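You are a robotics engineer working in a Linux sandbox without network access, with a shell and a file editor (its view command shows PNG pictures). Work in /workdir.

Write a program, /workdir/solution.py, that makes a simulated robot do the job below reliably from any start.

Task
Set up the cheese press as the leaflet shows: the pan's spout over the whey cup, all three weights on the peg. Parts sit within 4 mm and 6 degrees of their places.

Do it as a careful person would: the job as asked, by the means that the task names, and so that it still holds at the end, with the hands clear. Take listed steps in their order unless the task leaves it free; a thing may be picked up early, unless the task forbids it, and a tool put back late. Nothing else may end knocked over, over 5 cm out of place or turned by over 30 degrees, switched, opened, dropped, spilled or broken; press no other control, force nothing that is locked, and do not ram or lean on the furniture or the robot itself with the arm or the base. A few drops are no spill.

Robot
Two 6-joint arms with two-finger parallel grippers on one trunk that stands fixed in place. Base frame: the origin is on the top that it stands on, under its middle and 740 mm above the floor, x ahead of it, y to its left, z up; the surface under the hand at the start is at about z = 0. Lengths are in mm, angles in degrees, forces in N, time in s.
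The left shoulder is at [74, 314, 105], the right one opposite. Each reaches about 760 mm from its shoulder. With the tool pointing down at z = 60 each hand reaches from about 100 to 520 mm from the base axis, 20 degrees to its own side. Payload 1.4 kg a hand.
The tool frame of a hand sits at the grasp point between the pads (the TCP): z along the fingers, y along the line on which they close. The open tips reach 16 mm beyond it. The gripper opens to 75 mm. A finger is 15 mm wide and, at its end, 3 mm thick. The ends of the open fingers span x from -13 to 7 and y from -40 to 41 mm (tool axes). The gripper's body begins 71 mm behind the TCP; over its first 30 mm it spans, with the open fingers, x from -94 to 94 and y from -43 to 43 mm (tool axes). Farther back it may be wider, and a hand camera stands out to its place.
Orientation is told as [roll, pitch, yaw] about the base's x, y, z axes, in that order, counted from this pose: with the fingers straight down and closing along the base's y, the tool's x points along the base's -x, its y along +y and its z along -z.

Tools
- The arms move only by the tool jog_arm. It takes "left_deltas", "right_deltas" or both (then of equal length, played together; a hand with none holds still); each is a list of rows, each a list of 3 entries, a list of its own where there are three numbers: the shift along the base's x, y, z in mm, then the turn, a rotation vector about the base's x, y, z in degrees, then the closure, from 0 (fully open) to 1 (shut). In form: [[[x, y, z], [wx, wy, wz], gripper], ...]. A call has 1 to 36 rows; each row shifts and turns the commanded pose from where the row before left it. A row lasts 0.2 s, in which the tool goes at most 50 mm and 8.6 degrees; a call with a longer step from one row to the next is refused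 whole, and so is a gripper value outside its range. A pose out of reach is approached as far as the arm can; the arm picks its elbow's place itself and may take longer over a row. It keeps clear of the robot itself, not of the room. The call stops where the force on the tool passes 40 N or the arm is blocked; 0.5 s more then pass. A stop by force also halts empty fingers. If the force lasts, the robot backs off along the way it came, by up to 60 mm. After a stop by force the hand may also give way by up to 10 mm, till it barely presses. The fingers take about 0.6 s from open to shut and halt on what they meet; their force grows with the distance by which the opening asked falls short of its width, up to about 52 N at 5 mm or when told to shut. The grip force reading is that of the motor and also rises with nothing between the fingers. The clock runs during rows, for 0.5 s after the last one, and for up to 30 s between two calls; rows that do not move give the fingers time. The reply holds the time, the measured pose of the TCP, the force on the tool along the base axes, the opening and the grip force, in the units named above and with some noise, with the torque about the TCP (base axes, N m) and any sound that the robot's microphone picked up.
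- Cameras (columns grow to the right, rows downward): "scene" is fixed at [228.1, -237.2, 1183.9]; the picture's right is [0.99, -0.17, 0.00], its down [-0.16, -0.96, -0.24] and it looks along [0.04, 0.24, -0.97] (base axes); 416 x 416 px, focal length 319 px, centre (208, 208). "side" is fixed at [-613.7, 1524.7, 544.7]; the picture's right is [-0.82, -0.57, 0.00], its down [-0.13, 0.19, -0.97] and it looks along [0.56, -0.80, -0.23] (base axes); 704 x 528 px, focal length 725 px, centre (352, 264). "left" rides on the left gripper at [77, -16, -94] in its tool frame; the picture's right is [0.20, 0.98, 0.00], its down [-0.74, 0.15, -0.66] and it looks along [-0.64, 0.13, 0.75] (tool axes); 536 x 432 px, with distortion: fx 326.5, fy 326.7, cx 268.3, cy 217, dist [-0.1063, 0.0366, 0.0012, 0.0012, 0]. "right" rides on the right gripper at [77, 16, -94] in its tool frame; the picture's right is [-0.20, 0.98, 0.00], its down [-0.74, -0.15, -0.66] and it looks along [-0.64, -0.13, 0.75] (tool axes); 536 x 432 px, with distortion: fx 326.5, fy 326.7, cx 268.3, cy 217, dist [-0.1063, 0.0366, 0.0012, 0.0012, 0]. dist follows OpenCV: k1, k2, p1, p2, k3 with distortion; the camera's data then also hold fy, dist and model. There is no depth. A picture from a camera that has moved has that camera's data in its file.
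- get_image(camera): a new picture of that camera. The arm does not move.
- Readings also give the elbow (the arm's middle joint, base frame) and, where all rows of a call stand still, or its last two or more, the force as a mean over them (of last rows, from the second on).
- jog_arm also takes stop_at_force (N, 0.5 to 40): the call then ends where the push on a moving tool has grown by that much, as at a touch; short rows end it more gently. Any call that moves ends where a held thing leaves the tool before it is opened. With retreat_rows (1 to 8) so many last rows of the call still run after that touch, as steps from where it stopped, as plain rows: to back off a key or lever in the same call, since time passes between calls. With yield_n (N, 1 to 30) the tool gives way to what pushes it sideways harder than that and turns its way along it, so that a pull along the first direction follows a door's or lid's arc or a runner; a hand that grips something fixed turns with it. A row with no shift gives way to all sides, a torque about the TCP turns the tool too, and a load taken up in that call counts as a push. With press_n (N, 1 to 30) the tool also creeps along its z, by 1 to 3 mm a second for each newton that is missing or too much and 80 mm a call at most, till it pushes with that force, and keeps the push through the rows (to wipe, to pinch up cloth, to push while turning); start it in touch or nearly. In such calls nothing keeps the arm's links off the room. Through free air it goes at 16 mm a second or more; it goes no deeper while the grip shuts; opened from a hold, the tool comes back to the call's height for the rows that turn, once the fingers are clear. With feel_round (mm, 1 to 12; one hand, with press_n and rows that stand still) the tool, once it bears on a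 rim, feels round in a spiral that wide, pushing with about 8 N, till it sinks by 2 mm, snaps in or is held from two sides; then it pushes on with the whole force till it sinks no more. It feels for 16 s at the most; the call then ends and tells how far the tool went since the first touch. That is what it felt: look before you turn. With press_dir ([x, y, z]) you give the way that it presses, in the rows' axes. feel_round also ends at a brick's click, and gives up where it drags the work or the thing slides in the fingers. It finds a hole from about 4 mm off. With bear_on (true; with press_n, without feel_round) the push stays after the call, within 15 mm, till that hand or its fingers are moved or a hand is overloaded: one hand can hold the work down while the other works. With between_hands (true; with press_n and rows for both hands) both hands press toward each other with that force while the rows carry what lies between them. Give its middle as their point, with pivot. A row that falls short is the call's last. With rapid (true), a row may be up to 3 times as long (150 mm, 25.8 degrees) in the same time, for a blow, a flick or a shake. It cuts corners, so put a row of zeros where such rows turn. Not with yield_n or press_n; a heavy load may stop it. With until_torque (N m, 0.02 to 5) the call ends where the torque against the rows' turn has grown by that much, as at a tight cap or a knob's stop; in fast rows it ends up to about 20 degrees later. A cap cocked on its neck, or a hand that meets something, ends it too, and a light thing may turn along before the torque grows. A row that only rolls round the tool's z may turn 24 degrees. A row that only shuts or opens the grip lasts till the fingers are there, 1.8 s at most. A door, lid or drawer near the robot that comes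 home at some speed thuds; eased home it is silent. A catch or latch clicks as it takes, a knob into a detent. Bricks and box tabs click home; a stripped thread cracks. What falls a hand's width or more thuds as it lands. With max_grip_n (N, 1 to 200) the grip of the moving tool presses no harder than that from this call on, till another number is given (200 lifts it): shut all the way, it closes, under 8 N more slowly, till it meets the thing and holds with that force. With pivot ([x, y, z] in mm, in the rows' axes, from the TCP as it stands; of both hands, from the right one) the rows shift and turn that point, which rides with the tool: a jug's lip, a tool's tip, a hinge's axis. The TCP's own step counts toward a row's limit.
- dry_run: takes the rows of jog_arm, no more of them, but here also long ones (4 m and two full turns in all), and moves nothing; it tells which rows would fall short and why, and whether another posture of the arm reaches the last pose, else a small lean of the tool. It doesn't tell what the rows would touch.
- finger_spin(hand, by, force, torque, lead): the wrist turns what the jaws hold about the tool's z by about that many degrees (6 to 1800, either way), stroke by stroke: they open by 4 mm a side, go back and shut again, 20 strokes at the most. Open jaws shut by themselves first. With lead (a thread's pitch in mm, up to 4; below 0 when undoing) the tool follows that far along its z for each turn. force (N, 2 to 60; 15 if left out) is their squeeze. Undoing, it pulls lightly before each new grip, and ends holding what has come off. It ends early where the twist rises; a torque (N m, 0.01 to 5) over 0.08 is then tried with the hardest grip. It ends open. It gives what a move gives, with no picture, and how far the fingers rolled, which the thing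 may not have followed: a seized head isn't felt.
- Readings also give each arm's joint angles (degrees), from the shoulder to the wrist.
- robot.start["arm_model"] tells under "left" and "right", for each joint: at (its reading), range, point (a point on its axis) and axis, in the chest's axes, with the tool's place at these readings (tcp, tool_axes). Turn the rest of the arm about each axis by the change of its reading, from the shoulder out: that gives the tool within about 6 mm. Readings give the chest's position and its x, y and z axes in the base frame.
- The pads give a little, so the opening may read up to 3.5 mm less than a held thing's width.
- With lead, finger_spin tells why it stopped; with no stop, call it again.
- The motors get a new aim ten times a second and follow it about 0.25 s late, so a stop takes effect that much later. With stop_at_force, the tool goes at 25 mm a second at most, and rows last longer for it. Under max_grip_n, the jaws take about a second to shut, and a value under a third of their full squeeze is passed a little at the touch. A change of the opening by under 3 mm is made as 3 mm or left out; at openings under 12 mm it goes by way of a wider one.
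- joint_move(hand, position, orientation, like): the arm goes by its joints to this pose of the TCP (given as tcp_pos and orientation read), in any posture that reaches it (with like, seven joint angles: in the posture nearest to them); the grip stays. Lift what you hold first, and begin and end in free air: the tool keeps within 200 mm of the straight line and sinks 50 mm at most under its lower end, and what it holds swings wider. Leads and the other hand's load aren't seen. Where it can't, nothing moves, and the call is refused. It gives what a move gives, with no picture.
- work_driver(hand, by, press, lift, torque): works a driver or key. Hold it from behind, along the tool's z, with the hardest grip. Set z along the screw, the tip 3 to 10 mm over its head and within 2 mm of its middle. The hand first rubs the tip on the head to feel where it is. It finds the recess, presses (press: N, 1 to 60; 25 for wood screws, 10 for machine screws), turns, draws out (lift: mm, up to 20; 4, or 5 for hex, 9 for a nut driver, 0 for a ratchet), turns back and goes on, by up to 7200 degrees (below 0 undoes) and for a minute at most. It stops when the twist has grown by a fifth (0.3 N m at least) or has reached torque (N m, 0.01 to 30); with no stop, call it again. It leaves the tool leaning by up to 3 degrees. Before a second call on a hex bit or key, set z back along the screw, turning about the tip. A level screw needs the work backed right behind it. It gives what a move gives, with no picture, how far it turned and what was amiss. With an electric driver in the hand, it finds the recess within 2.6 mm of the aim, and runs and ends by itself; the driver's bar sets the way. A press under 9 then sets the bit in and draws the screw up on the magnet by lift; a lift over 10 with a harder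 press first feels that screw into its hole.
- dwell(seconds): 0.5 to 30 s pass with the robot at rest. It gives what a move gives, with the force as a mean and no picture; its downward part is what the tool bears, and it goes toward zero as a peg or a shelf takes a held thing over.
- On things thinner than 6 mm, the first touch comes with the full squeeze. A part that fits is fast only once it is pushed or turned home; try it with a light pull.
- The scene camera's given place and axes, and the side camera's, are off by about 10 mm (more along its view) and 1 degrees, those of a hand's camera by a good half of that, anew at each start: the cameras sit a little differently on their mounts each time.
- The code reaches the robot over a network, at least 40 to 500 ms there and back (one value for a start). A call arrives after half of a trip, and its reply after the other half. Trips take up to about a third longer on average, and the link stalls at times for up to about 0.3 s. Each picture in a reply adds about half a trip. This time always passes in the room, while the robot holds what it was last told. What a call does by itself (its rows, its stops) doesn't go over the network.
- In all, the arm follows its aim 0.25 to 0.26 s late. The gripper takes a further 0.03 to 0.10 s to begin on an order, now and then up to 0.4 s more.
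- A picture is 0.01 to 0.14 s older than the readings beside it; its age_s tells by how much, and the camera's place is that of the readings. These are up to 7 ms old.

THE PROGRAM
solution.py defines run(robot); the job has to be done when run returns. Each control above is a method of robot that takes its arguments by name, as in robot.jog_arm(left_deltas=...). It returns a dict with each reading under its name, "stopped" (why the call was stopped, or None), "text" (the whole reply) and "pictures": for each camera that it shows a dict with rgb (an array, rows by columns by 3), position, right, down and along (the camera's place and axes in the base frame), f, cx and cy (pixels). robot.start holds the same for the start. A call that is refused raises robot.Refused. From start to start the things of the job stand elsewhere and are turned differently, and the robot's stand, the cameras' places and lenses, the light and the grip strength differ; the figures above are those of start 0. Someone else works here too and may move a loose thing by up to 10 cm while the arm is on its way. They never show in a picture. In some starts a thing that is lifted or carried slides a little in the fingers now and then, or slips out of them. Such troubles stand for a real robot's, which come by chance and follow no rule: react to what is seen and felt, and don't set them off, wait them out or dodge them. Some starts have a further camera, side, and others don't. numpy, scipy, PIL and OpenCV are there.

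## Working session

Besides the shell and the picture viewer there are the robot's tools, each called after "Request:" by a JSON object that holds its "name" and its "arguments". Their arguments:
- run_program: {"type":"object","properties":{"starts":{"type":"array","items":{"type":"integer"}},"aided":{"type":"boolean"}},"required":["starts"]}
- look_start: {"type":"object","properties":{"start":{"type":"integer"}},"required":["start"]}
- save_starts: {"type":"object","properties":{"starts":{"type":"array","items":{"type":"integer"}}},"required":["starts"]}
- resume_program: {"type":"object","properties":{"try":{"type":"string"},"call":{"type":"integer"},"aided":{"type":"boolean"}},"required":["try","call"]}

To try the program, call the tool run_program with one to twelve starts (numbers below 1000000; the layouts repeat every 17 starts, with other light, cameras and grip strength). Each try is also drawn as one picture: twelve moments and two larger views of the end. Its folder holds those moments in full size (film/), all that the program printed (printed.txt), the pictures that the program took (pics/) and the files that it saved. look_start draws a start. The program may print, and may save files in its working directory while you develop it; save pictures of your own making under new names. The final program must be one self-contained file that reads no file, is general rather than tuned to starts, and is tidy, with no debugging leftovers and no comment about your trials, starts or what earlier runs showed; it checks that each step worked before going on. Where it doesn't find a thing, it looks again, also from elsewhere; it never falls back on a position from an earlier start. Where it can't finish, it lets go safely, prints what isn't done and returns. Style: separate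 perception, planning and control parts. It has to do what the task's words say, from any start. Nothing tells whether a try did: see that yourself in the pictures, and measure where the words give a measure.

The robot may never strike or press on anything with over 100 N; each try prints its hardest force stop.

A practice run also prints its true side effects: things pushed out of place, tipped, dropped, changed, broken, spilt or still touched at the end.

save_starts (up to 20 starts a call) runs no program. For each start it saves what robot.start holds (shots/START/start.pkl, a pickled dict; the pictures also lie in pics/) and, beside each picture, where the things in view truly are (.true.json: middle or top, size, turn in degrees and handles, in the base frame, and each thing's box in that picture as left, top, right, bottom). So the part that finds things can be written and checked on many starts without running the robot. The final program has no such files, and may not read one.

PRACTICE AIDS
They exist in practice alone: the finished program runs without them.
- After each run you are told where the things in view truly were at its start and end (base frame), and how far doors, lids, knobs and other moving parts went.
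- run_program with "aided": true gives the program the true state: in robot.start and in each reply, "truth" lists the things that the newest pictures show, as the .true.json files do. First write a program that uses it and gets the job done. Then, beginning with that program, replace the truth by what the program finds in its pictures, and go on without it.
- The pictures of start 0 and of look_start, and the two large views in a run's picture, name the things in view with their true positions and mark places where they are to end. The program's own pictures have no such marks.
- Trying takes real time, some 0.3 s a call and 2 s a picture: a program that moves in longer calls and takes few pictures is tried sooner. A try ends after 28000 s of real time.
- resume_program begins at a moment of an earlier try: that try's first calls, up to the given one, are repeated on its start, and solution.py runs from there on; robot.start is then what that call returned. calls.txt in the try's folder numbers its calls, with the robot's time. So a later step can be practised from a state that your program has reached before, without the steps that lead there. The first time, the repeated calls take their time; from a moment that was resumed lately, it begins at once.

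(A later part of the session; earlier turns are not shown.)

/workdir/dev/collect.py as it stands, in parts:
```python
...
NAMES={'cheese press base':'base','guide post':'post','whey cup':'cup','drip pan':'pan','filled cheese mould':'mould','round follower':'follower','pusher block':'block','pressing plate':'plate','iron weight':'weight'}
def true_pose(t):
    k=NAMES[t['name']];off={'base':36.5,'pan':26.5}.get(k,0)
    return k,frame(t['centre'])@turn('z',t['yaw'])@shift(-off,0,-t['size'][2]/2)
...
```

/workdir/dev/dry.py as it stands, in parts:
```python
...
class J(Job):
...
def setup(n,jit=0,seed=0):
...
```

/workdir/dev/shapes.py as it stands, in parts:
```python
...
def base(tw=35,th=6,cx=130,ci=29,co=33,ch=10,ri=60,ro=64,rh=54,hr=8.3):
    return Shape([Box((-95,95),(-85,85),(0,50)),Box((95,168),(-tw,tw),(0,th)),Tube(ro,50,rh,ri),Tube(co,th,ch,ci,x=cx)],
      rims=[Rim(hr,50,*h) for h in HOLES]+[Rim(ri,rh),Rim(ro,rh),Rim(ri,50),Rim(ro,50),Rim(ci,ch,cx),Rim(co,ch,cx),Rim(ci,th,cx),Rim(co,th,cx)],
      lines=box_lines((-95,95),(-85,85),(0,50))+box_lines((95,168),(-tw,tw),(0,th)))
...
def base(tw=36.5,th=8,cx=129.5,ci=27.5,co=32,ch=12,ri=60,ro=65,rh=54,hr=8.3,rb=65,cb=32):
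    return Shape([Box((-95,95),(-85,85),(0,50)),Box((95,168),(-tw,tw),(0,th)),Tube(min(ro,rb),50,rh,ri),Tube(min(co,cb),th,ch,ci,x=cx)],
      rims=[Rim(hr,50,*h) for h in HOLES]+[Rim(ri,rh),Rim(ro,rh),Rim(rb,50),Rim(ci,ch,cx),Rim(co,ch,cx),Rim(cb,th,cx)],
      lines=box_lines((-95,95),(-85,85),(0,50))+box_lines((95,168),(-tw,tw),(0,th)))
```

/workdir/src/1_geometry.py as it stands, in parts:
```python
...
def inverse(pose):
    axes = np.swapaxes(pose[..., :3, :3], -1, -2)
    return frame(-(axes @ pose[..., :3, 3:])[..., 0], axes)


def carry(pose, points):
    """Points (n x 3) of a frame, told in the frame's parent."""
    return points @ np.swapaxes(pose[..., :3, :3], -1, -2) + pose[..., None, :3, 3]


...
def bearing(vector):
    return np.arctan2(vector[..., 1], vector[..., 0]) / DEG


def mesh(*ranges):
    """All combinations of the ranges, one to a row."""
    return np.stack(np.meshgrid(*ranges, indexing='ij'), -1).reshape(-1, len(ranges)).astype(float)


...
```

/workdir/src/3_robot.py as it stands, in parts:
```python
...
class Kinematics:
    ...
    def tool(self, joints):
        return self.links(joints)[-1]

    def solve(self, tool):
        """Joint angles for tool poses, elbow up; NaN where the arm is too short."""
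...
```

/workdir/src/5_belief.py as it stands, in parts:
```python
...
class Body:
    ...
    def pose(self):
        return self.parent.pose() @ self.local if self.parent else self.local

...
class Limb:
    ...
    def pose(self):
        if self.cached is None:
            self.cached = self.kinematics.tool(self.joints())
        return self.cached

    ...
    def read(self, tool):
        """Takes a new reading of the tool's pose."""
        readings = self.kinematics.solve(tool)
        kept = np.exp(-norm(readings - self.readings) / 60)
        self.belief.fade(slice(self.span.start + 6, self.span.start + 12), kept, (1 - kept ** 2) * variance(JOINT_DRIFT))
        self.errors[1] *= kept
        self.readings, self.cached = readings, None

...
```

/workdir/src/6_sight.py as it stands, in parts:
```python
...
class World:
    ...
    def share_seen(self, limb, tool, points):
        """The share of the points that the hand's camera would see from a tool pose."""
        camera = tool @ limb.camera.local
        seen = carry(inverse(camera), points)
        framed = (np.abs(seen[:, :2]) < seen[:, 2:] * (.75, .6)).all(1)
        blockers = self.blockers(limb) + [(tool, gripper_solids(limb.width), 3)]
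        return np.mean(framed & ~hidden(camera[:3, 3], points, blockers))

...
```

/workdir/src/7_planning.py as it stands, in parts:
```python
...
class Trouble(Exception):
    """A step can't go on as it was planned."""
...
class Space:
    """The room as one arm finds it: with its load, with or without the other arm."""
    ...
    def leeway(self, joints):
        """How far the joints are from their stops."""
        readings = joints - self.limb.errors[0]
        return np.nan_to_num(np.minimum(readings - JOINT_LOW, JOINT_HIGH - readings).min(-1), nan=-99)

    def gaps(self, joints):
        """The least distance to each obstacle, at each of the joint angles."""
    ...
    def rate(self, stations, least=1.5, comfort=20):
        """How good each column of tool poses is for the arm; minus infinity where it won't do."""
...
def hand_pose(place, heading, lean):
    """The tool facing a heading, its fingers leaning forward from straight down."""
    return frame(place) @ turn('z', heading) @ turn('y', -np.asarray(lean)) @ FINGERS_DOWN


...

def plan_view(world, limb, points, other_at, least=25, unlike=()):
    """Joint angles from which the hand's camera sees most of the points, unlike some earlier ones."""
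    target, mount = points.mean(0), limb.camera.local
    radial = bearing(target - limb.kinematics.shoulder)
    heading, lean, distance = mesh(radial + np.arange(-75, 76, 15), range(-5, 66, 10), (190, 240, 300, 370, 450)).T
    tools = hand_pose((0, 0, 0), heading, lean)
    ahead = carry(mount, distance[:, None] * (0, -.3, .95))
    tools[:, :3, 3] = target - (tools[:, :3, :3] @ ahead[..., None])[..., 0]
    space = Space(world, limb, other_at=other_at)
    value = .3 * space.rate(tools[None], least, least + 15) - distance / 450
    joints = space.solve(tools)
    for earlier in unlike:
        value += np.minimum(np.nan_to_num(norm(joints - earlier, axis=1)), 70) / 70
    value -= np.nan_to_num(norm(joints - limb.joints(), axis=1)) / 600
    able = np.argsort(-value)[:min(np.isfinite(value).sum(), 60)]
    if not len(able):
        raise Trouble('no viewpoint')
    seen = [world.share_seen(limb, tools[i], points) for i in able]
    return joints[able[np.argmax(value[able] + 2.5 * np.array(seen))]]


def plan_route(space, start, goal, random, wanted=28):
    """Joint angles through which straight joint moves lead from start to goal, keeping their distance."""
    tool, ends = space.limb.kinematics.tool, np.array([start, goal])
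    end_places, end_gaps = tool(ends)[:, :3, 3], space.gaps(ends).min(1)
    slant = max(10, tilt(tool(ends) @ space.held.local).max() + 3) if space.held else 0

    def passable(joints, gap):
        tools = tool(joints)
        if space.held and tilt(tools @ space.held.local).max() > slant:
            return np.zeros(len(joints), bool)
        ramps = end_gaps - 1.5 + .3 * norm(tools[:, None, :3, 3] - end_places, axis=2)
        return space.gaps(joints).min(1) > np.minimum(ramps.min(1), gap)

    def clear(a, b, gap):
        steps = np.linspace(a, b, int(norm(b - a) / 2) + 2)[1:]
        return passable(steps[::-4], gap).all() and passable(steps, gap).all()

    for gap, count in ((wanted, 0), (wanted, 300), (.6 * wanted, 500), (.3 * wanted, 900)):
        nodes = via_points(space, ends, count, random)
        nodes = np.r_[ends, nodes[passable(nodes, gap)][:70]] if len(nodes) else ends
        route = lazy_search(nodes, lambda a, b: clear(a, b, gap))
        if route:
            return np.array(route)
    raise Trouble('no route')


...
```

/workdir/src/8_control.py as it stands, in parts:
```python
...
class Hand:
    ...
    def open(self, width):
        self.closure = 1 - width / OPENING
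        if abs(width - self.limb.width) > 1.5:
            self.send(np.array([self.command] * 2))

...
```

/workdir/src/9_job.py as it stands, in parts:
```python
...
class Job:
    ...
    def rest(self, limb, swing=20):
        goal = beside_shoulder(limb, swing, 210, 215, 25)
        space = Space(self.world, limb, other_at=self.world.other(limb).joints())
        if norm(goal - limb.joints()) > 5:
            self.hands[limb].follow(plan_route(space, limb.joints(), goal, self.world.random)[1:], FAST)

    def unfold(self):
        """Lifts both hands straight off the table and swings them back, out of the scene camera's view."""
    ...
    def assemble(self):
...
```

```bash
cd /workdir && cat src/8_control.py src/9_job.py dev/dry.py dev/lib.py dev/collect.py
```

```text
# ======================================================================================
# Control: the soft joints are led past their friction and their sag
# ======================================================================================

FRICTION = np.array([.25, .6, .52, .65, .5, .42])
STIFFNESS = np.array([1.4, 1.4, 1.4, .25, .25, .25])
CLOSE_ENOUGH = np.array([.04, .04, .04, .1, .1, .15])
Pace = namedtuple('Pace', 'shift turn')
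FAST, LADEN, SLOW, CREEP = Pace(40, 7), Pace(26, 5), Pace(12, 3), Pace(4, 1.5)


class Stopped(Trouble):
    """The robot ended a move early."""


class Hand:
    """Drives one arm and its gripper. Paths and poses are true ones, not readings."""

    def __init__(self, robot, name, limb):
        self.robot, self.name, self.limb, self.kinematics = robot, name, limb, limb.kinematics
        self.command, self.closure = limb.readings.copy(), 0.
        self.bias, self.friction = np.zeros(6), FRICTION.copy()

    def send(self, commands, **options):
        """Plays commanded joint angles, one to a row."""
        for first in range(0, len(commands), 36):
            chunk = np.r_[[self.command], commands[first:first + 36]]
            poses = self.kinematics.tool(chunk)
            turns = Rotation.from_matrix(poses[1:, :3, :3] @ poses[:-1, :3, :3].transpose(0, 2, 1)).as_rotvec(degrees=True)
            rows = [[list(step), list(spun), self.closure] for step, spun in zip(np.diff(poses[:, :3, 3], axis=0), turns)]
            reply = self.robot.jog_arm(**{self.name + '_deltas': rows}, **options)
            self.command = chunk[-1]
            self.limb.read(read_tool(reply, self.name))
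            self.limb.width = reply[self.name + '_grip_width']
            if reply['stopped'] or norm(self.command - self.limb.readings) > 12:
                self.command = self.limb.readings + self.bias
                raise Stopped(f"{self.name} arm: {reply['stopped'] or 'fell short'}")

    def timed(self, path, pace):
        """A path cut into rows that start and end gently."""
        fine = np.concatenate([np.linspace(a, b, int(norm(b - a) / 2) + 2)[1:] for a, b in zip(path, path[1:])])
        fine = np.r_[path[:1], fine]
        poses = self.kinematics.tool(fine)
        shifts = norm(np.diff(poses[:, :3, 3], axis=0), axis=1) / pace.shift
        turns = norm(np.diff(poses[:, :3, :3], axis=0), axis=(1, 2)) / (np.sqrt(2) * DEG * pace.turn)
        length = np.r_[0, np.cumsum(np.maximum(shifts, turns) + 1e-9)]
        for count in range(1, 1000):
            speeds = np.minimum(1, np.minimum(np.arange(1, count + 1) / 2.5, np.arange(count, 0, -1) ** 1.5 / 5))
            if speeds.sum() >= length[-1]:
                break
        marks = np.cumsum(speeds) * length[-1] / speeds.sum()
        return np.array([np.interp(marks, length, column) for column in fine.T]).T

    def follow(self, path, pace, free=True, start=None):
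        """Leads the joints along a path. In free air, what they miss at its end teaches their friction."""
        limb, before = self.limb, self.limb.readings
        start = limb.joints() if start is None else start
        anchor, way, commands = start - limb.error(before), np.zeros(6), []
        for joints in self.timed(np.r_[[start], path], pace):
            target = joints - limb.error(joints - limb.errors[0])
            moving = np.abs(target - anchor) > CLOSE_ENOUGH
            way, anchor = np.where(moving, np.sign(target - anchor), way), np.where(moving, target, anchor)
            sag = self.kinematics.torques(target, limb.load) / STIFFNESS
            commands.append(target - sag + self.bias + way * self.friction)
        self.send(np.array(commands + commands[-1:]))
        if free:
            missed = np.clip(target - limb.readings, -1.5, 1.5)
            stuck = (way != 0) & ((limb.readings - before) * way < CLOSE_ENOUGH / 2)
            missed = np.where(stuck, way * np.maximum(missed * way, .1), missed)
            share = .5 if norm(target - before) < 8 else .15
            self.bias += missed * (1 - share * np.abs(way))
            self.friction = np.clip(self.friction + share * way * missed, .3 * FRICTION, 2 * FRICTION)
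            if share < .5:
                self.friction += .3 * (FRICTION - self.friction)

    def line(self, start, end):
        """Joint angles along the straight way between two tool poses."""
        twist = to_twist(inverse(start) @ end)
        shares = np.linspace(0, 1, int(norm(twist) / 10) + 2)[:, None]
        path = self.kinematics.solve(start @ from_twist(shares * twist))
        readings = path[1:] - self.limb.errors[0]
        if not ((readings > JOINT_LOW - .01) & (readings < JOINT_HIGH + .01)).all():
            raise Trouble(f'{self.name} arm: out of reach')
        return path

    def glide(self, tool, pace=SLOW, free=True):
        self.follow(self.line(self.limb.pose(), tool)[1:], pace, free)

    def miss(self, tool, point):
        """How far a point of the tool frame is from where the tool pose would have it."""
        return (carry(tool, point[None]) - carry(self.limb.pose(), point[None]))[0]

    def settle(self, tool, point=np.zeros(3), across=1., along=1.5, tries=7):
        """Corrects until the point is where the tool pose wants it. Returns whether it got there."""
        for attempt in range(tries + 1):
            miss, turned = self.miss(tool, point), norm(to_twist(inverse(tool) @ self.limb.pose())[3:])
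            if norm(miss[:2]) < across and abs(miss[2]) < along and turned < 1:
                return True
            if attempt < tries:
                self.glide(tool)
        return False

    def press(self, start, end):
        """Goes straight from one commanded pose to another, learning nothing from what it meets."""
        path = self.line(start, end)
        self.follow(path[1:], CREEP if norm((end - start)[:3, 3]) < 25 else SLOW, False, path[0])

    def open(self, width):
        self.closure = 1 - width / OPENING
        if abs(width - self.limb.width) > 1.5:
            self.send(np.array([self.command] * 2))

    def shut(self, force):
        self.closure = 1.
        self.send(np.array([self.command] * 3), max_grip_n=force)


# ======================================================================================
# The job
# ======================================================================================

# A seat lies on a parent. Guides are (thing, height) whose axes the part has to meet at the entry,
# which is the height over the seat at which the part first may touch.
Seat = namedtuple('Seat', 'parent local entry guides', defaults=((),))
POST_FOOT = 20
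PLATE_FOOT = 161


class Missing(Trouble):
    """A thing isn't where it was thought to be."""

    def __init__(self, thing):
        super().__init__(f'the {thing.kind.name} was not in sight')
        self.thing = thing


def seat_pose(seat):
    """The seat in the base frame, moved sideways to where its guides truly stand."""
    pose = seat.parent.pose() @ seat.local
    if not seat.guides:
        return pose
    back = inverse(pose)
    x, y, _ = np.mean([carry(back @ thing.pose(), np.array([(0, 0, z)]))[0] for thing, z in seat.guides], axis=0)
    return pose @ shift(x, y)


def misfit(thing, pose):
    """How far a thing is from a pose: sideways, upward, and in degrees."""
    offset, period = inverse(pose) @ thing.pose(), thing.kind.period
    yaw = (bearing(offset[:3, 0]) + period / 2) % period - period / 2 if period else 0
    return norm(offset[:2, 3]), offset[2, 3], np.hypot(tilt(offset), yaw)


class Job:
    def __init__(self, robot):
        self.robot, self.world = robot, World(robot.start)
        self.hands = {limb: Hand(robot, name, limb) for name, limb in self.world.limbs.items()}
        add = self.world.add
        self.base, self.plate, self.mould, self.pan, self.follower, self.cup, self.rack, self.block = (
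            add(kind) for kind in (BASE, PLATE, MOULD, PAN, FOLLOWER, CUP, RACK, BLOCK))
        self.weights, self.posts, self.done = [add(WEIGHT) for _ in range(3)], [], []

    # ---------------------------------------------------------------- moving about

    def travel(self, limb, joints, wanted=28):
        """Takes an arm to the joint angles by a clear route; the other arm makes way if it must."""
        other = self.world.other(limb)
        for aside in (False, True):
            space = Space(self.world, limb, other_at=other.joints())
            try:
                if not aside and space.gaps(joints[None])[0, -1] < 15:
                    raise Trouble('the other arm is in the way')
                route = plan_route(space, limb.joints(), joints, self.world.random, wanted)
                break
            except Trouble:
                if aside or self.world.held_by(other):
                    raise
                self.rest(other)
        self.hands[limb].follow(route[1:], LADEN if space.held else FAST)

    def rest(self, limb, swing=20):
        goal = beside_shoulder(limb, swing, 210, 215, 25)
        space = Space(self.world, limb, other_at=self.world.other(limb).joints())
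        if norm(goal - limb.joints()) > 5:
            self.hands[limb].follow(plan_route(space, limb.joints(), goal, self.world.random)[1:], FAST)

    def unfold(self):
        """Lifts both hands straight off the table and swings them back, out of the scene camera's view."""
        for limb, hand in self.hands.items():
            tool = limb.pose()
            reach = tool[:3, 3] - limb.kinematics.shoulder
            swing = bearing(reach)
            lean = turn('z', swing) @ turn('y', -16) @ turn('z', -swing)
            rise = hand.line(tool, frame((*tool[:2, 3], max(tool[2, 3], 185)), (lean @ tool)[:3, :3]))
            swing *= limb.kinematics.side
            hand.follow(np.r_[rise[1:], [beside_shoulder(limb, s, 210, 215, 25) for s in (swing, 125)]], FAST)

    # ---------------------------------------------------------------- looking

    def picture(self, name):
        return self.world.develop(name, self.robot.get_image(camera=name)['pictures'][name])

    def look(self, limb, wanted=()):
        """Takes a picture with a hand and measures what it shows. Returns the things that were seen."""
        return self.world.observe(self.picture(self.hands[limb].name), wanted)

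    def watch(self, limb, points, other_at=None, **options):
        """Brings a hand's camera to where it sees the points."""
        other_at = self.world.other(limb).joints() if other_at is None else other_at
        joints = plan_view(self.world, limb, points, other_at, **options)
        if norm(joints - limb.joints()) > 12:
            self.travel(limb, joints, options.get('least', 28))
        return joints

    def survey(self):
        """Finds all parts, and learns from the base where the arms truly are."""
        self.unfold()
        overview = self.picture('scene')
        for thing in list(self.world.things):
            self.world.find(overview, thing, TABLE_AREA)
        self.world.note_bare_table(overview)
        for limb in self.hands:
            self.world.calibrate(self.picture(self.hands[limb].name))
        for thing in list(self.world.things):
            if not thing.located:
                self.search(thing)
        self.split_rack()
        for limb in self.hands:
            visited = []
            for _ in range(3):
                visited.append(self.watch(limb, carry(self.base.pose(), ring(100, 50, 16)), least=45, unlike=visited))
                self.look(limb, [self.base])
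            self.rest(limb)

    def split_rack(self):
        self.rack.shape = rack(SOCKETS, False)
        for x in SOCKETS:
            post = self.world.add(POST)
            post.put(self.rack, self.rack.pose() @ shift(x), variance(.5, .5, .3, 1.5, 1.5, .1))
            post.located = True
            self.posts.append(post)

    def search(self, thing):
        """Looks for a thing near its last place with a hand, from above the table, then all over it."""
        raise Trouble(f'the {thing.kind.name} was not found')

    # ---------------------------------------------------------------- picking up

    def lift_for(self, thing, seat):
        """How far a thing has to rise to come clear of whatever it stands in."""
        across, above, _ = misfit(thing, seat_pose(seat))
        return max(38, seat.entry + HOVER - above) if across < 20 else 38

    def pick(self, thing, seat):
        """Grips a thing and lifts it. Returns the move that the grasp was chosen for."""
        world, grip, move = self.world, thing.kind.grip, None
        lift = self.lift_for(thing, seat)
        for _ in range(4):
            last, move = move, plan_move(world, thing, lift, seat_pose(seat), seat.entry, move and move.limb)
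            limb, hand = move.limb, self.hands[move.limb]
            above = thing.pose() @ move.grasp @ shift(z=-APPROACH)
            off = to_twist(inverse(above) @ limb.pose())
            if last and norm(off[:3]) < 14 and norm(off[3:]) < 12:
                break
            hand.open(grip.opening)
            self.travel(limb, limb.kinematics.solve(above))
            thing.loosen(resting_doubt(thing.kind, 1.5, 1) / 9)
            self.expect(limb, thing)
        hand.settle(thing.pose() @ move.grasp @ shift(z=-32), across=2.5, along=3, tries=2)
        self.expect(limb, thing)
        hand.settle(thing.pose() @ move.grasp, across=1.3, along=1.3, tries=4)
        hand.shut(grip.force)
        if not grip.width - 5 < limb.width < grip.width + 4:
            raise Trouble(f'the fingers shut to {limb.width:.0f} mm on the {thing.kind.name}')
        world.take(limb, thing, move.grasp)
        hand.glide(shift(z=lift) @ limb.pose())
        self.check_held(limb, thing)
        return move

    def expect(self, limb, thing):
        if thing not in self.look(limb, [thing]):
            raise Missing(thing)

    def check_held(self, limb, thing):
        picture = self.picture(self.hands[limb].name)
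        for slide in (1, 5):
            self.world.let_slide(thing, slide)
            seen = self.world.observe(picture, [thing], slide == 1)
            if thing in seen:
                return seen
        raise Missing(thing)

    # ---------------------------------------------------------------- putting down

    def place(self, thing, seat):
        """Carries the held thing over its seat, lines it up by sight, and lowers it. Leaves it gripped."""
        world, limb = self.world, thing.parent
        hand, other = self.hands[limb], world.other(limb)
        turned = plan_placing(world, thing, seat_pose(seat), seat.entry)

        def tool_at(height):
            return seat_pose(seat) @ shift(z=height) @ turned @ inverse(thing.local)

        hover = seat.entry + HOVER
        self.travel(limb, limb.kinematics.solve(tool_at(hover + 4)))
        radius = norm(thing.shape.half[:2]) * .75
        points = carry(seat_pose(seat), np.r_[ring(radius, hover + 8, 10), ring(radius, seat.entry + 1, 10)])
        sweep = limb.kinematics.solve(np.array([tool_at(hover), tool_at(0), tool_at(0) @ shift(z=-RETREAT)]))
        self.watch(other, points, sweep)
        for attempt in range(3):
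            for round_ in range(4):
                self.check_held(limb, thing)
                self.look(other, [thing])
                if norm(hand.miss(tool_at(hover), thing.local[:3, 3])[:2]) < 2.2 and round_:
                    break
                hand.settle(tool_at(hover), thing.local[:3, 3], 1.5, 3, 2)
            hand.settle(tool_at(seat.entry + 3), thing.local[:3, 3], .8, 1.5)
            if self.lower(hand, thing, seat, tool_at):
                return
            hand.glide(tool_at(hover), free=False)
        raise Trouble(f'the {thing.kind.name} would not go in')

    def lower(self, hand, thing, seat, tool_at):
        """Lowers the thing in steps until it stops. Returns whether it stopped on its seat."""
        height = seat.entry + 3
        while height > -6:
            lower = max(height - (8 if height > seat.entry - 10 else 30), -6)
            hand.press(tool_at(height), tool_at(lower))
            height, above = lower, misfit(thing, seat_pose(seat))[1]
            if above - height > 9:
                break
        return above < 3

    def release(self, limb, parent):
        """Lets go of what the hand holds without a jerk, and draws back along the fingers."""
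        hand, thing = self.hands[limb], self.world.held_by(limb)
        limb.load = ()
        hand.glide(limb.pose(), free=False)
        self.world.leave(thing, parent)
        hand.open(release_width(thing.kind))
        hand.glide(limb.pose() @ shift(z=-RETREAT))

    # ---------------------------------------------------------------- the steps

    def is_seated(self, thing, seat):
        across, above, angle = misfit(thing, seat_pose(seat))
        return across < 3 and abs(above) < 2.5 and angle < 3.5

    def fit(self, thing, seat):
        """Brings one part to its seat, and sees that it sits there."""
        for _ in range(5):
            move = self.pick(thing, seat)
            final = norm(move.goal - seat_pose(seat)) < 25
            self.place(thing, seat if final else Seat(self.world.table, move.goal, move.entry))
            self.release(move.limb, seat.parent if final else None)
            seen = self.look(move.limb, [thing]) + self.look(self.world.other(move.limb), [thing])
            if final and thing in seen and self.is_seated(thing, seat):
                self.done.append(thing)
                return
        raise Trouble(f'the {thing.kind.name} does not sit right')

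    def assemble(self):
        base = self.base
        self.fit(self.cup, Seat(base, shift(CUP_SEAT, 0, 6), 5))
        self.fit(self.pan, Seat(base, shift(z=50), 4))
        self.fit(self.mould, Seat(base, shift(z=54), 16, [(self.pan, 10)]))
        self.fit(self.follower, Seat(base, shift(z=104), 30, [(self.mould, 70)]))
        self.fit(self.block, Seat(base, shift(z=116), 25, [(self.follower, 35)]))
        shoulder = self.world.limbs['left' if self.rack.pose()[1, 3] > 0 else 'right'].kinematics.shoulder
        holes = sorted(shift(*HOLES.T, POST_FOOT), key=lambda hole: -norm((base.pose() @ hole)[:3, 3] - shoulder))
        for post, hole in zip(sorted(self.posts, key=lambda post: norm(post.pose()[:3, 3] - shoulder)), holes):
            self.fit(post, Seat(base, hole, 50 - POST_FOOT))
        self.fit(self.plate, Seat(base, shift(z=PLATE_FOOT), POST_FOOT + 185 - PLATE_FOOT, [(post, 180) for post in self.posts]))
        for level in (14, 40, 66):
            weight = min(set(self.weights) - set(self.done), key=lambda weight: -weight.pose()[0, 3])
            self.fit(weight, Seat(self.plate, shift(z=level), 105 - level))

    def withdraw(self):
        for limb in self.hands:
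            self.rest(limb)


def run(robot):
    job = Job(robot)
    job.survey()
    job.assemble()
    job.withdraw()
"""plans the whole job on true layouts with a kinematic stand-in robot and no pictures"""
import sys,json,pickle,time,traceback;sys.path.insert(0,'/workdir/dev')
import lib;from lib import *
from collect import true_pose,NAMES
class Fake:
    def __init__(s,st): s.start=st;s.T={h:read_tool(st,h) for h in('left','right')};s.w={h:75 for h in s.T};s.t=0;s.n=0
    def jog_arm(s,left_deltas=None,right_deltas=None,**k):
        h='left' if left_deltas else 'right';rows=left_deltas or right_deltas;assert len(rows)<=36
        for d,w,g in rows:
            assert norm(d)<=50 and norm(w)<=8.6,(d,w)
            s.T[h]=frame(s.T[h][:3,3]+d,spin(w)@s.T[h][:3,:3]);s.w[h]=75*(1-g) if g<1 else s.width
        s.t+=.2*len(rows)+.8;s.n+=1;T=s.T[h]
        return {'stopped':None,'text':'',h+'_tcp_pos':T[:3,3],h+'_orientation':Rotation.from_matrix((T@FINGERS_DOWN)[:3,:3]).as_euler('xyz',degrees=True),h+'_grip_width':s.w[h]}
lib.FRICTION[:]=1e-6;lib.STIFFNESS[:]=1e9;lib.JOINT_GIVE[:]=0
class J(Job):
    def picture(s,name): s.pics=getattr(s,'pics',0)+1
    def look(s,limb,wanted=()): s.picture(0);return list(wanted)
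    def check_held(s,limb,thing): s.picture(0)
    def lower(s,hand,thing,seat,tool_at): hand.glide(tool_at(0));return True
    def pick(s,thing,seat):
        s.robot.width=thing.kind.grip.width;m=Job.pick(s,thing,seat)
        s.line.append(f"{thing.kind.name.split()[-1][:3]}:{s.hands[m.limb].name[0]}{180-tilt(m.grasp):.0f}/{m.value:.1f}"+('*' if norm(m.goal-seat_pose(seat))>25 else ''));return m
def setup(n,jit=0,seed=0):
    st=pickle.load(open(f'/workdir/shots/{n}/start.pkl','rb'));j=J(Fake(st));W=j.world;j.line=[];rng=np.random.default_rng(seed)
    tr=[true_pose(t) for t in json.load(open(f'/workdir/shots/{n}/pics/000_scene.true.json'))['things'] if t['name'] in NAMES];ws=iter(j.weights)
    for k,T in tr:
        if k=='post': continue
        t=next(ws) if k=='weight' else getattr(j,k);t.local=T;t.located=True
    P=np.array([T[:3,3] for k,T in tr if k=='post']);j.rack.local=frame(P[0])@turn('z',bearing(P[3]-P[0]));j.rack.located=True;j.split_rack()
    pl=mesh(range(130,470,15),range(-200,260,15),[0]);bs=[t for t in json.load(open(f'/workdir/shots/{n}/pics/000_scene.true.json'))['things'] if 'board' in t['name']]
    W.bare_places=pl[np.all([np.abs(pl[:,:2]-b['centre'][:2]).max(1)>160 for b in bs],0)&(j.base.shape.distance(carry(inverse(j.base.pose()),pl+[0,0,3]))>10)]
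    for l in W.limbs.values(): l.errors[0]=rng.normal(0,jit,6);l.cached=None
    return j
if __name__=='__main__':
  for n in map(int,sys.argv[1:]):
    j=setup(n);t0=time.time()
    try:
        j.unfold()
        for limb in j.hands:
            v=[]
            for _ in range(3): v.append(j.watch(limb,carry(j.base.pose(),ring(100,50,16)),least=45,unlike=v))
            j.rest(limb)
        j.assemble();j.withdraw()
    except Trouble as e: j.line.append(f'TROUBLE {e} @{traceback.extract_tb(e.__traceback__)[-2].name}')
    print(n,f'cpu{time.time()-t0:.0f} sim{j.robot.t:.0f} calls{j.robot.n}',' '.join(j.line),flush=True)
"""loads the src sections into this module"""
import glob as _g, os as _o
_o.environ.setdefault('OPENBLAS_NUM_THREADS','1')
for _f in sorted(_g.glob('/workdir/src/[0-9]*.py')): exec(compile(open(_f).read(),_f,'exec'))
np.set_printoptions(precision=2,suppress=True,linewidth=170)
cv2.setNumThreads(1)
def draw(p,items,scale=2,gamma=1,crop=False):
    """items: (tracker,pose[,colour])"""
    im=cv2.resize((255*(np.clip(p.raw if hasattr(p,'raw') else p.image,0,255)[...,::-1]/255.)**gamma).astype(np.uint8),None,fx=scale,fy=scale,interpolation=cv2.INTER_CUBIC)
    U=[]
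    for it in items:
        t,T=it[:2];P,D=t.visible(T)
        if len(P)==0: continue
        u,n,_=t.linearise(T,P,D);o,c=p.nearest_edges(u,n,1.5);w=c/(1+(o/.9)**4);U.append(u)
        for a,b in zip(u,w):
            c=((a+.5)*scale-.5)*16
            cv2.circle(im,(int(c[0]),int(c[1])),int(8*max(scale,1.5)*.8),it[2] if len(it)>2 else (0,255,0) if b>.35 else (0,0,255),-1,cv2.LINE_AA,4)
    if crop and U:
        U=np.concatenate(U)*scale;a=np.maximum(U.min(0)-15,0).astype(int);b=(U.max(0)+15).astype(int);im=im[a[1]:b[1],a[0]:b[0]]
    return im
def sheet(ims,cols,out,size=None):
    if size: ims=[cv2.resize(i,None,fx=(k:=min(size[0]/i.shape[1],size[1]/i.shape[0])),fy=k,interpolation=cv2.INTER_AREA) for i in ims]
    H=max(i.shape[0] for i in ims);W=max(i.shape[1] for i in ims);M=np.zeros((H*((len(ims)+cols-1)//cols),W*cols,3),np.uint8)
    for k,i in enumerate(ims):M[k//cols*H:k//cols*H+i.shape[0],k%cols*W:k%cols*W+i.shape[1]]=i
    cv2.imwrite(out,M)
def label(im,t,y=16):
    im=np.ascontiguousarray(im);cv2.putText(im,t,(4,y),0,.55,(0,0,0),3);cv2.putText(im,t,(4,y),0,.55,(0,255,255),1);return im
"""fits parts in survey pictures from true poses -> tmp/fits.pkl"""
import sys,glob,pickle,time;sys.path.insert(0,'/workdir/dev')
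from lib import *
import shapes as S, kin
NAMES={'cheese press base':'base','guide post':'post','whey cup':'cup','drip pan':'pan','filled cheese mould':'mould','round follower':'follower','pusher block':'block','pressing plate':'plate','iron weight':'weight'}
def true_pose(t):
    k=NAMES[t['name']];off={'base':36.5,'pan':26.5}.get(k,0)
    return k,frame(t['centre'])@turn('z',t['yaw'])@shift(-off,0,-t['size'][2]/2)
if __name__=='__main__':
  out=[];rng=np.random.default_rng(0)
  for f in sorted(glob.glob('/workdir/runs/009_*/log.pkl'))+glob.glob('/workdir/runs/00[567]_*/log.pkl'):
    L=[l for l in pickle.load(open(f,'rb')) if l['kind']=='pic'];s=int(f.split('start')[1].split('/')[0])
    tr=L[0]['truth'] if '009' in f else __import__('json').load(open(f'/workdir/shots/{s}/pics/000_scene.true.json'))['things']
    B=Belief();st=pickle.load(open('/workdir/shots/0/start.pkl','rb'))
    limbs={h:Limb(B,sd,kin.rT(st,h),Picture(st['pictures'][h]).told_pose) for h,sd in(('left',1),('right',-1))}
    parts=[]
    for t in tr:
        if t['name'] not in NAMES: continue
        k,T=true_pose(t);tl=max(t['tilt']*.8,.05)
        b=Body(B,None,T,variance(.4+tl*.3,.4+tl*.3,.3+tl*.3,tl,tl,.4));b.kind=k;b.shape=getattr(S,k)();b.tilt=t['tilt'];parts.append(b)
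    parts.sort(key=lambda b:-b.shape.reach*(b.kind!='post'));t0=time.time();line=[]
    for l in L:
        h=l['cam']
        if h not in limbs: continue
        p=Picture(l['pic']);A=limbs[h];A.read(p.told_pose@inverse(A.told_mount));A.width=l['r'][h+'_grip_width']
        if A.width>74 and not hasattr(A,'fing'):
            A.fing=Body(B,A,np.eye(4),variance([.01]*6));N=variance([.2]*3,[.1]*3)
            e,d=B.expect(A.fing,A.camera,N);fit=Tracker(p,finger_outline(75)).fit(e,d,rng);B.absorb(A.fing,A.camera,fit,N)
            line.append(f'\n  {h} fingers q{fit.quality:.2f} {to_twist(inverse(A.told_mount)@A.camera.local)}')
        p.mask(gripper_solids(A.width),A.camera.local);line.append('|')
        for b in parts:
            N=variance([.3]*3,[.2]*3);e,d=B.expect(b,A.camera,N);C=inverse(A.camera.pose())
            if norm(e[:3,3])>480: continue
            bl=[(C@T,so,g) for T,so,g in A.blockers()[:1]]+[(C@o.pose(),o.shape.solids,0) for o in parts if o is not b]
            t=Tracker(p,b.shape,bl)
            if len(t.visible(e)[0])<45: continue
            fit=t.fit(e,d,rng);line.append(f'{b.kind[:3]}{fit.quality*100:.0f}')
            if fit.quality>.42:
                B.absorb(b,A.camera,fit,N)
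                out.append(dict(kind=b.kind,pic=l['pic'],pose=fit.pose,bl=bl,q=fit.quality,n=fit.points,src=f,tilt=b.tilt))
    if len(sys.argv)>1: print(f.split('/')[-2],f'{time.time()-t0:.1f}s',' '.join(line),'\n  off',limbs['left'].errors[0],limbs['right'].errors[0])
  pickle.dump(out,open('/workdir/tmp/fits.pkl','wb'))
```

View /workdir/start0/pics/000_scene.png

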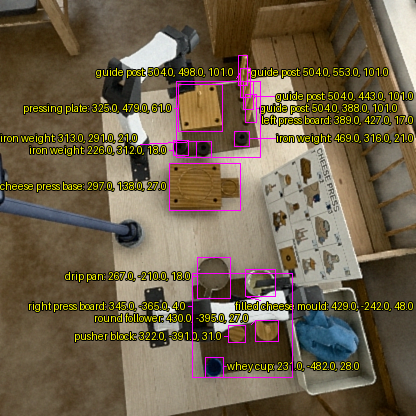

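View /workdir/start0/pics/000_side.png

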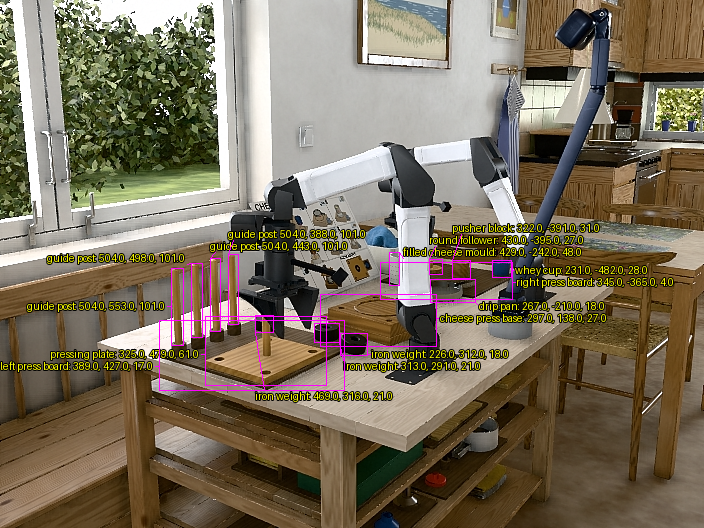

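```bash
cd /workdir && cat > tmp/dbg.py <<'E'
import sys;sys.path.insert(0,'/workdir/dev')
import dry;from dry import *
orig=lib.plan_view
def pv(world,limb,points,other_at,least=25,unlike=()):
    target, mount = points.mean(0), limb.camera.local
    radial = bearing(target - limb.kinematics.shoulder)
    heading, lean, distance = mesh(radial + np.arange(-75, 76, 15), range(-5, 66, 10), (190, 240, 300, 370, 450)).T
    tools = hand_pose((0, 0, 0), heading, lean)
    ahead = carry(mount, distance[:, None] * (0, -.3, .95))
    tools[:, :3, 3] = target - (tools[:, :3, :3] @ ahead[..., None])[..., 0]
    sp=Space(world,limb,other_at=other_at);J=sp.solve(tools);ok=sp.leeway(J)>3
    g=sp.gaps(J[ok]) if ok.any() else np.zeros((0,5))
    print(limb.kinematics.side,target,ok.sum(),(g>least).all(1).sum(),(g<=least).sum(0))
    return orig(world,limb,points,other_at,least,unlike)
lib.plan_view=pv
j=setup(int(sys.argv[1]))
print(j.base.pose()[:3,3],bearing(j.base.pose()[:3,0]))
j.unfold()
for limb in j.hands: j.rest(limb)
try: j.assemble()
except Trouble as e: print(e)
E
python3 tmp/dbg.py 0; python3 tmp/dbg.py 3
python3 - <<'E'
import sys,json;sys.path.insert(0,'/workdir/dev')
from lib import *
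from collect import true_pose,NAMES
for n in range(17):
    tr=[true_pose(t) for t in json.load(open(f'/workdir/shots/{n}/pics/000_scene.true.json'))['things'] if t['name'] in NAMES]
    print(n,' '.join(f"{k[:3]}({T[0,3]:.0f},{T[1,3]:.0f}"+(f",{bearing(T[:3,0]):.0f}°" if k in('base','pan','plate') else '')+')' for k,T in sorted(tr,key=lambda e:e[0])))
E
```

```text
[260.86 143.08   0.  ] -8.0
1 [387.61 125.27  21.  ] 220 13 [ 22  10  11   0   0   0   4  65   3   0   0   0  50   0   0   8  10   1   0   0   0   0 192]
1 [260.86 143.08  64.  ] 124 9 [  0  23  18   0   0   0   1   0   0   0  25   0   0   0   0   1   0   0   0   0   0   0 103]
1 [260.86 143.08  80.  ] 103 3 [ 0 18 14  0  0  0  1  0  0 74  0  0  0  0  0  0  0  0  0  0  0  0 88]
1 [260.92 143.19 144.  ] 47 0 [ 0  7  8  0  0  0  0  0  0  0  0  0  0  0  0  0  0  0  0  0  0  0 45]
no viewpoint
[366.05 222.71   0.  ] -171.0
1 [239.63 202.69  21.  ] 132 0 [  2  37  33   0   0   0   0   8   0   0   0   0  55   0   0   0   0   0   0   0   0   0 132]
no viewpoint
0 bas(261,143,-8°) blo(322,-391) cup(231,-482) fol(430,-395) mou(429,-242) pan(278,-186,-114°) pla(325,479,-91°) pos(504,553) pos(504,498) pos(504,443) pos(504,388) wei(226,312) wei(313,291) wei(469,316)
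1 bas(399,112,-97°) blo(440,-530) cup(210,-462) fol(430,-395) mou(420,-280) pan(233,-193,-56°) pla(303,447,3°) pos(505,550) pos(505,495) pos(505,440) pos(505,385) wei(290,313) wei(380,313) wei(470,313)
2 bas(369,91,176°) blo(180,-511) cup(295,-484) fol(419,-398) mou(402,-284) pan(225,-362,61°) pla(357,476,-86°) pos(503,552) pos(504,497) pos(505,442) pos(506,387) wei(250,316) wei(388,294) wei(472,314)
3 bas(366,223,-171°) blo(408,-389) cup(182,-383) fol(430,-295) mou(432,-182) pan(214,-193,-106°) pla(327,574,5°) pos(482,638) pos(481,583) pos(481,528) pos(481,473) wei(265,402) wei(355,402) wei(445,401)
4 bas(366,119,-95°) blo(377,-512) cup(255,-470) fol(430,-395) mou(420,-280) pan(234,-355,84°) pla(344,465,12°) pos(482,548) pos(485,493) pos(488,438) pos(490,383) wei(279,301) wei(359,320) wei(459,309)
5 bas(384,158,159°) blo(465,-451) cup(317,-440) fol(430,-345) mou(409,-183) pan(248,-280,131°) pla(334,532,-92°) pos(511,607) pos(509,552) pos(508,497) pos(506,442) wei(232,371) wei(368,357) wei(447,355)
6 bas(282,132,-172°) blo(431,-488) cup(325,-268) fol(428,-405) mou(294,-400) pan(189,-236,97°) pla(307,466,95°) pos(500,552) pos(501,497) pos(502,442) pos(502,387) wei(257,295) wei(356,303) wei(441,295)
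7 bas(259,104,-174°) blo(328,-521) cup(193,-533) fol(417,-433) mou(400,-319) pan(261,-252,-158°) pla(242,441,-92°) pos(505,500) pos(505,445) pos(505,390) pos(505,335) wei(397,342) wei(380,263) wei(470,263)
8 bas(385,128,108°) blo(370,-424) cup(292,-352) fol(427,-314) mou(411,-178) pan(254,-224,154°) pla(330,570,-90°) pos(505,650) pos(505,595) pos(505,540) pos(505,485) wei(241,423) wei(380,413) wei(470,413)
9 bas(333,193,-88°) blo(455,-399) cup(292,-378) fol(385,-291) mou(420,-180) pan(205,-257,97°) pla(296,565,-8°) pos(500,642) pos(500,587) pos(501,532) pos(502,477) wei(278,400) wei(379,403) wei(469,405)
10 bas(400,89,-93°) blo(343,-513) cup(198,-492) fol(405,-381) mou(408,-260) pan(245,-223,128°) pla(312,440,-8°) pos(500,542) pos(500,487) pos(500,432) pos(498,383) wei(245,290) wei(374,305) wei(464,305)
11 bas(383,83,164°) blo(394,-508) cup(237,-519) fol(289,-414) mou(413,-283) pan(228,-248,51°) pla(328,479,-88°) pos(501,564) pos(502,510) pos(504,455) pos(505,400) wei(281,329) wei(371,320) wei(462,317)
12 bas(362,105,-111°) blo(373,-499) cup(261,-525) fol(430,-395) mou(390,-271) pan(227,-343,95°) pla(389,452,-90°) pos(505,550) pos(505,495) pos(505,440) pos(505,385) wei(235,320) wei(369,301) wei(470,313)
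13 bas(324,103,-101°) blo(232,-496) cup(418,-497) fol(408,-376) mou(401,-276) pan(227,-262,-109°) pla(274,469,20°) pos(505,550) pos(505,495) pos(505,440) pos(505,385) wei(290,313) wei(446,419) wei(470,313)
14 bas(378,156,-170°) blo(305,-521) cup(207,-502) fol(417,-470) mou(408,-274) pan(268,-389,89°) pla(330,470,-90°) pos(505,550) pos(505,495) pos(505,440) pos(505,385) wei(452,399) wei(258,320) wei(470,313)
15 bas(334,107,-103°) blo(293,-392) cup(293,-474) fol(432,-494) mou(420,-280) pan(269,-242,116°) pla(330,470,-90°) pos(505,550) pos(505,495) pos(505,440) pos(505,385) wei(260,307) wei(385,297) wei(470,313)
16 bas(265,133,-122°) blo(183,-462) cup(268,-490) fol(448,-485) mou(411,-234) pan(244,-191,-61°) pla(286,470,-156°) pos(505,550) pos(505,495) pos(505,440) pos(505,385) wei(290,313) wei(380,313) wei(469,289)
```

```bash
cd /workdir && python3 - <<'E'
import re
s=open('src/7_planning.py').read()
a=s.index('def plan_view');b=s.index('def plan_route')
s=s[:a]+'''def plan_view(world, limb, points, other_at, least=25, unlike=(), distance=230):
    """Joint angles from which the hand's camera sees most of the points, unlike some earlier ones."""
    space, target = Space(world, limb, other_at=other_at), points.mean(0)
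    joints = world.random.uniform((-70, -45, 34, -82, 35, -100), (70, 70, 130, 82, 145, 100), (30000, 6))
    joints = np.r_[[limb.joints()], joints + limb.errors[0]]
    tools = limb.kinematics.tool(joints)
    cameras = tools @ limb.camera.local
    seen, offset = carry(inverse(cameras), target[None])[:, 0], cameras[:, :3, 3] - target
    aside, far = norm(seen[:, :2] / np.maximum(seen[:, 2:], 1) - (0, -.25), axis=1), norm(offset, axis=1)
    value = -np.abs(far - distance) / 300 - aside - 2 * np.maximum(.45 - offset[:, 2] / far, 0)
    value -= norm(joints - limb.joints(), axis=1) / 400
    for earlier in unlike:
        value += np.minimum(norm(joints - earlier, axis=1), 70) / 70
    value[(aside > .45) | (tools[:, 2, 3] < 70) | (tools[:, 2, 2] > -.3)] = -np.inf
    best = np.argsort(-value)[:400]
    value = value[best] + .3 * space.rate(tools[None, best], least, least + 15)
    able = np.argsort(-value)[:min(np.isfinite(value).sum(), 40)]
    if not len(able):
        raise Trouble('no viewpoint')
    shares = np.array([world.share_seen(limb, tools[best[i]], points) for i in able])
    return joints[best[able[np.argmax(value[able] + 2.5 * shares)]]]


'''+s[b:]
open('src/7_planning.py','w').write(s)
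E
(python3 dev/dry.py 0 1 2 3 4 5 6 7 8 > tmp/d1.txt 2>&1 & python3 dev/dry.py 9 10 11 12 13 14 15 16 > tmp/d2.txt 2>&1; wait); cat tmp/d1.txt tmp/d2.txt
```

```text
0 cpu67 sim468 calls194 cup:r30/1.7 pan:r20/1.5 mou:r30/2.4 fol:r30/2.3 blo:r30/1.6 pos:l30/2.2 pos:l40/2.2 pos:l50/2.2 pos:l30/2.3 pla:l40/2.3 wei:l40/1.3 wei:l45/1.2 wei:l35/0.6
1 cpu35 sim477 calls199 cup:r20/2.2 pan:l20/1.4 mou:r40/2.3 fol:r40/2.2 blo:r40/1.5 pos:l40/2.2 pos:l40/2.2 pos:l50/2.2 pos:l30/2.4 pla:l40/2.2 wei:l40/1.3 wei:l40/1.8 wei:l40/1.7
2 cpu29 sim463 calls193 cup:r0/2.1 pan:r20/1.5 mou:r30/2.4 fol:r30/2.3 blo:r30/1.5 pos:l30/2.2 pos:l40/2.2 pos:l50/2.2 pos:l30/2.4 pla:l40/2.2 wei:l40/1.3 wei:l40/1.8 wei:l40/1.5
3 cpu7 sim66 calls16 cup:r30/0.2 TROUBLE no viewpoint @watch
4 cpu35 sim465 calls195 cup:r20/2.2 pan:r20/1.1 mou:r30/2.4 fol:r40/2.2 blo:r40/1.6 pos:l30/2.2 pos:l30/2.2 pos:l40/2.2 pos:l30/2.4 pla:l40/2.2 wei:l40/1.3 wei:l40/1.7 wei:l35/1.5
5 cpu4 sim66 calls16 cup:r40/1.1 TROUBLE no viewpoint @watch
6 cpu22 sim168 calls59 cup:r20/1.9 pan:r20/1.4 mou:r30/2.4 fol:r30/2.3 TROUBLE no route @travel
7 cpu10 sim72 calls16 cup:r10/1.9 TROUBLE no viewpoint @watch
8 cpu35 sim526 calls212 cup:r0/0.4* cup:l0/2.1 pan:r20/1.3 mou:l40/2.3 fol:r40/2.2 blo:r40/1.5 pos:l40/2.2 pos:l50/2.2 pos:l50/2.3 pos:l50/2.3 pla:l40/1.8 wei:l40/1.4 wei:l40/1.8 wei:l40/1.6
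9 cpu64 sim467 calls192 cup:r20/2.2 pan:r30/0.6 mou:r40/2.3 fol:r50/1.8 blo:r50/1.3 pos:l40/2.2 pos:l40/2.2 pos:l50/2.3 pos:l40/2.3 pla:l40/2.3 wei:l40/1.4 wei:l40/1.8 wei:l35/1.7
10 cpu50 sim480 calls197 cup:r20/2.1 pan:r30/1.0 mou:r30/2.4 fol:r40/2.2 blo:r40/1.6 pos:l40/2.2 pos:l40/2.2 pos:l50/2.2 pos:l30/2.4 pla:l40/2.3 wei:l40/1.3 wei:l40/1.7 wei:l40/1.4
11 cpu27 sim463 calls193 cup:r20/1.8 pan:r20/1.4 mou:r30/2.4 fol:r30/2.3 blo:r40/1.6 pos:l40/2.2 pos:l40/2.2 pos:l50/2.2 pos:l40/2.3 pla:l40/2.2 wei:l40/1.3 wei:l40/1.8 wei:l40/1.6
12 cpu53 sim473 calls195 cup:r20/2.2 pan:r20/1.4 mou:r30/2.4 fol:r30/2.2 blo:r40/1.6 pos:l30/2.2 pos:l40/2.2 pos:l50/2.2 pos:l30/2.4 pla:l40/2.2 wei:l40/1.2 wei:l40/1.8 wei:l35/1.4
13 cpu43 sim463 calls195 cup:r20/2.2 pan:r20/1.5 mou:r30/2.4 fol:r30/2.3 blo:r30/1.6 pos:l30/2.2 pos:l40/2.2 pos:l50/2.2 pos:l30/2.4 pla:l40/2.2 wei:l40/1.4 wei:l40/1.8 wei:l40/1.7
14 cpu31 sim468 calls193 cup:r20/2.1 pan:r30/1.4 mou:r40/2.3 fol:r40/2.1 blo:r50/1.3 pos:l30/2.2 pos:l40/2.2 pos:l50/2.2 pos:l30/2.4 pla:l40/2.3 wei:l45/0.5 wei:l40/1.8 wei:l40/1.6
15 cpu51 sim467 calls194 cup:r20/2.2 pan:r20/1.3 mou:r30/2.4 fol:r30/2.3 blo:r30/1.6 pos:l30/2.2 pos:l40/2.2 pos:l50/2.2 pos:l30/2.4 pla:l40/2.1 wei:l40/1.3 wei:l35/1.7 wei:l35/1.6
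16 cpu15 sim166 calls60 cup:r20/2.3 pan:l20/1.3 mou:r30/2.4 fol:r30/2.2 TROUBLE no viewpoint @watch
```

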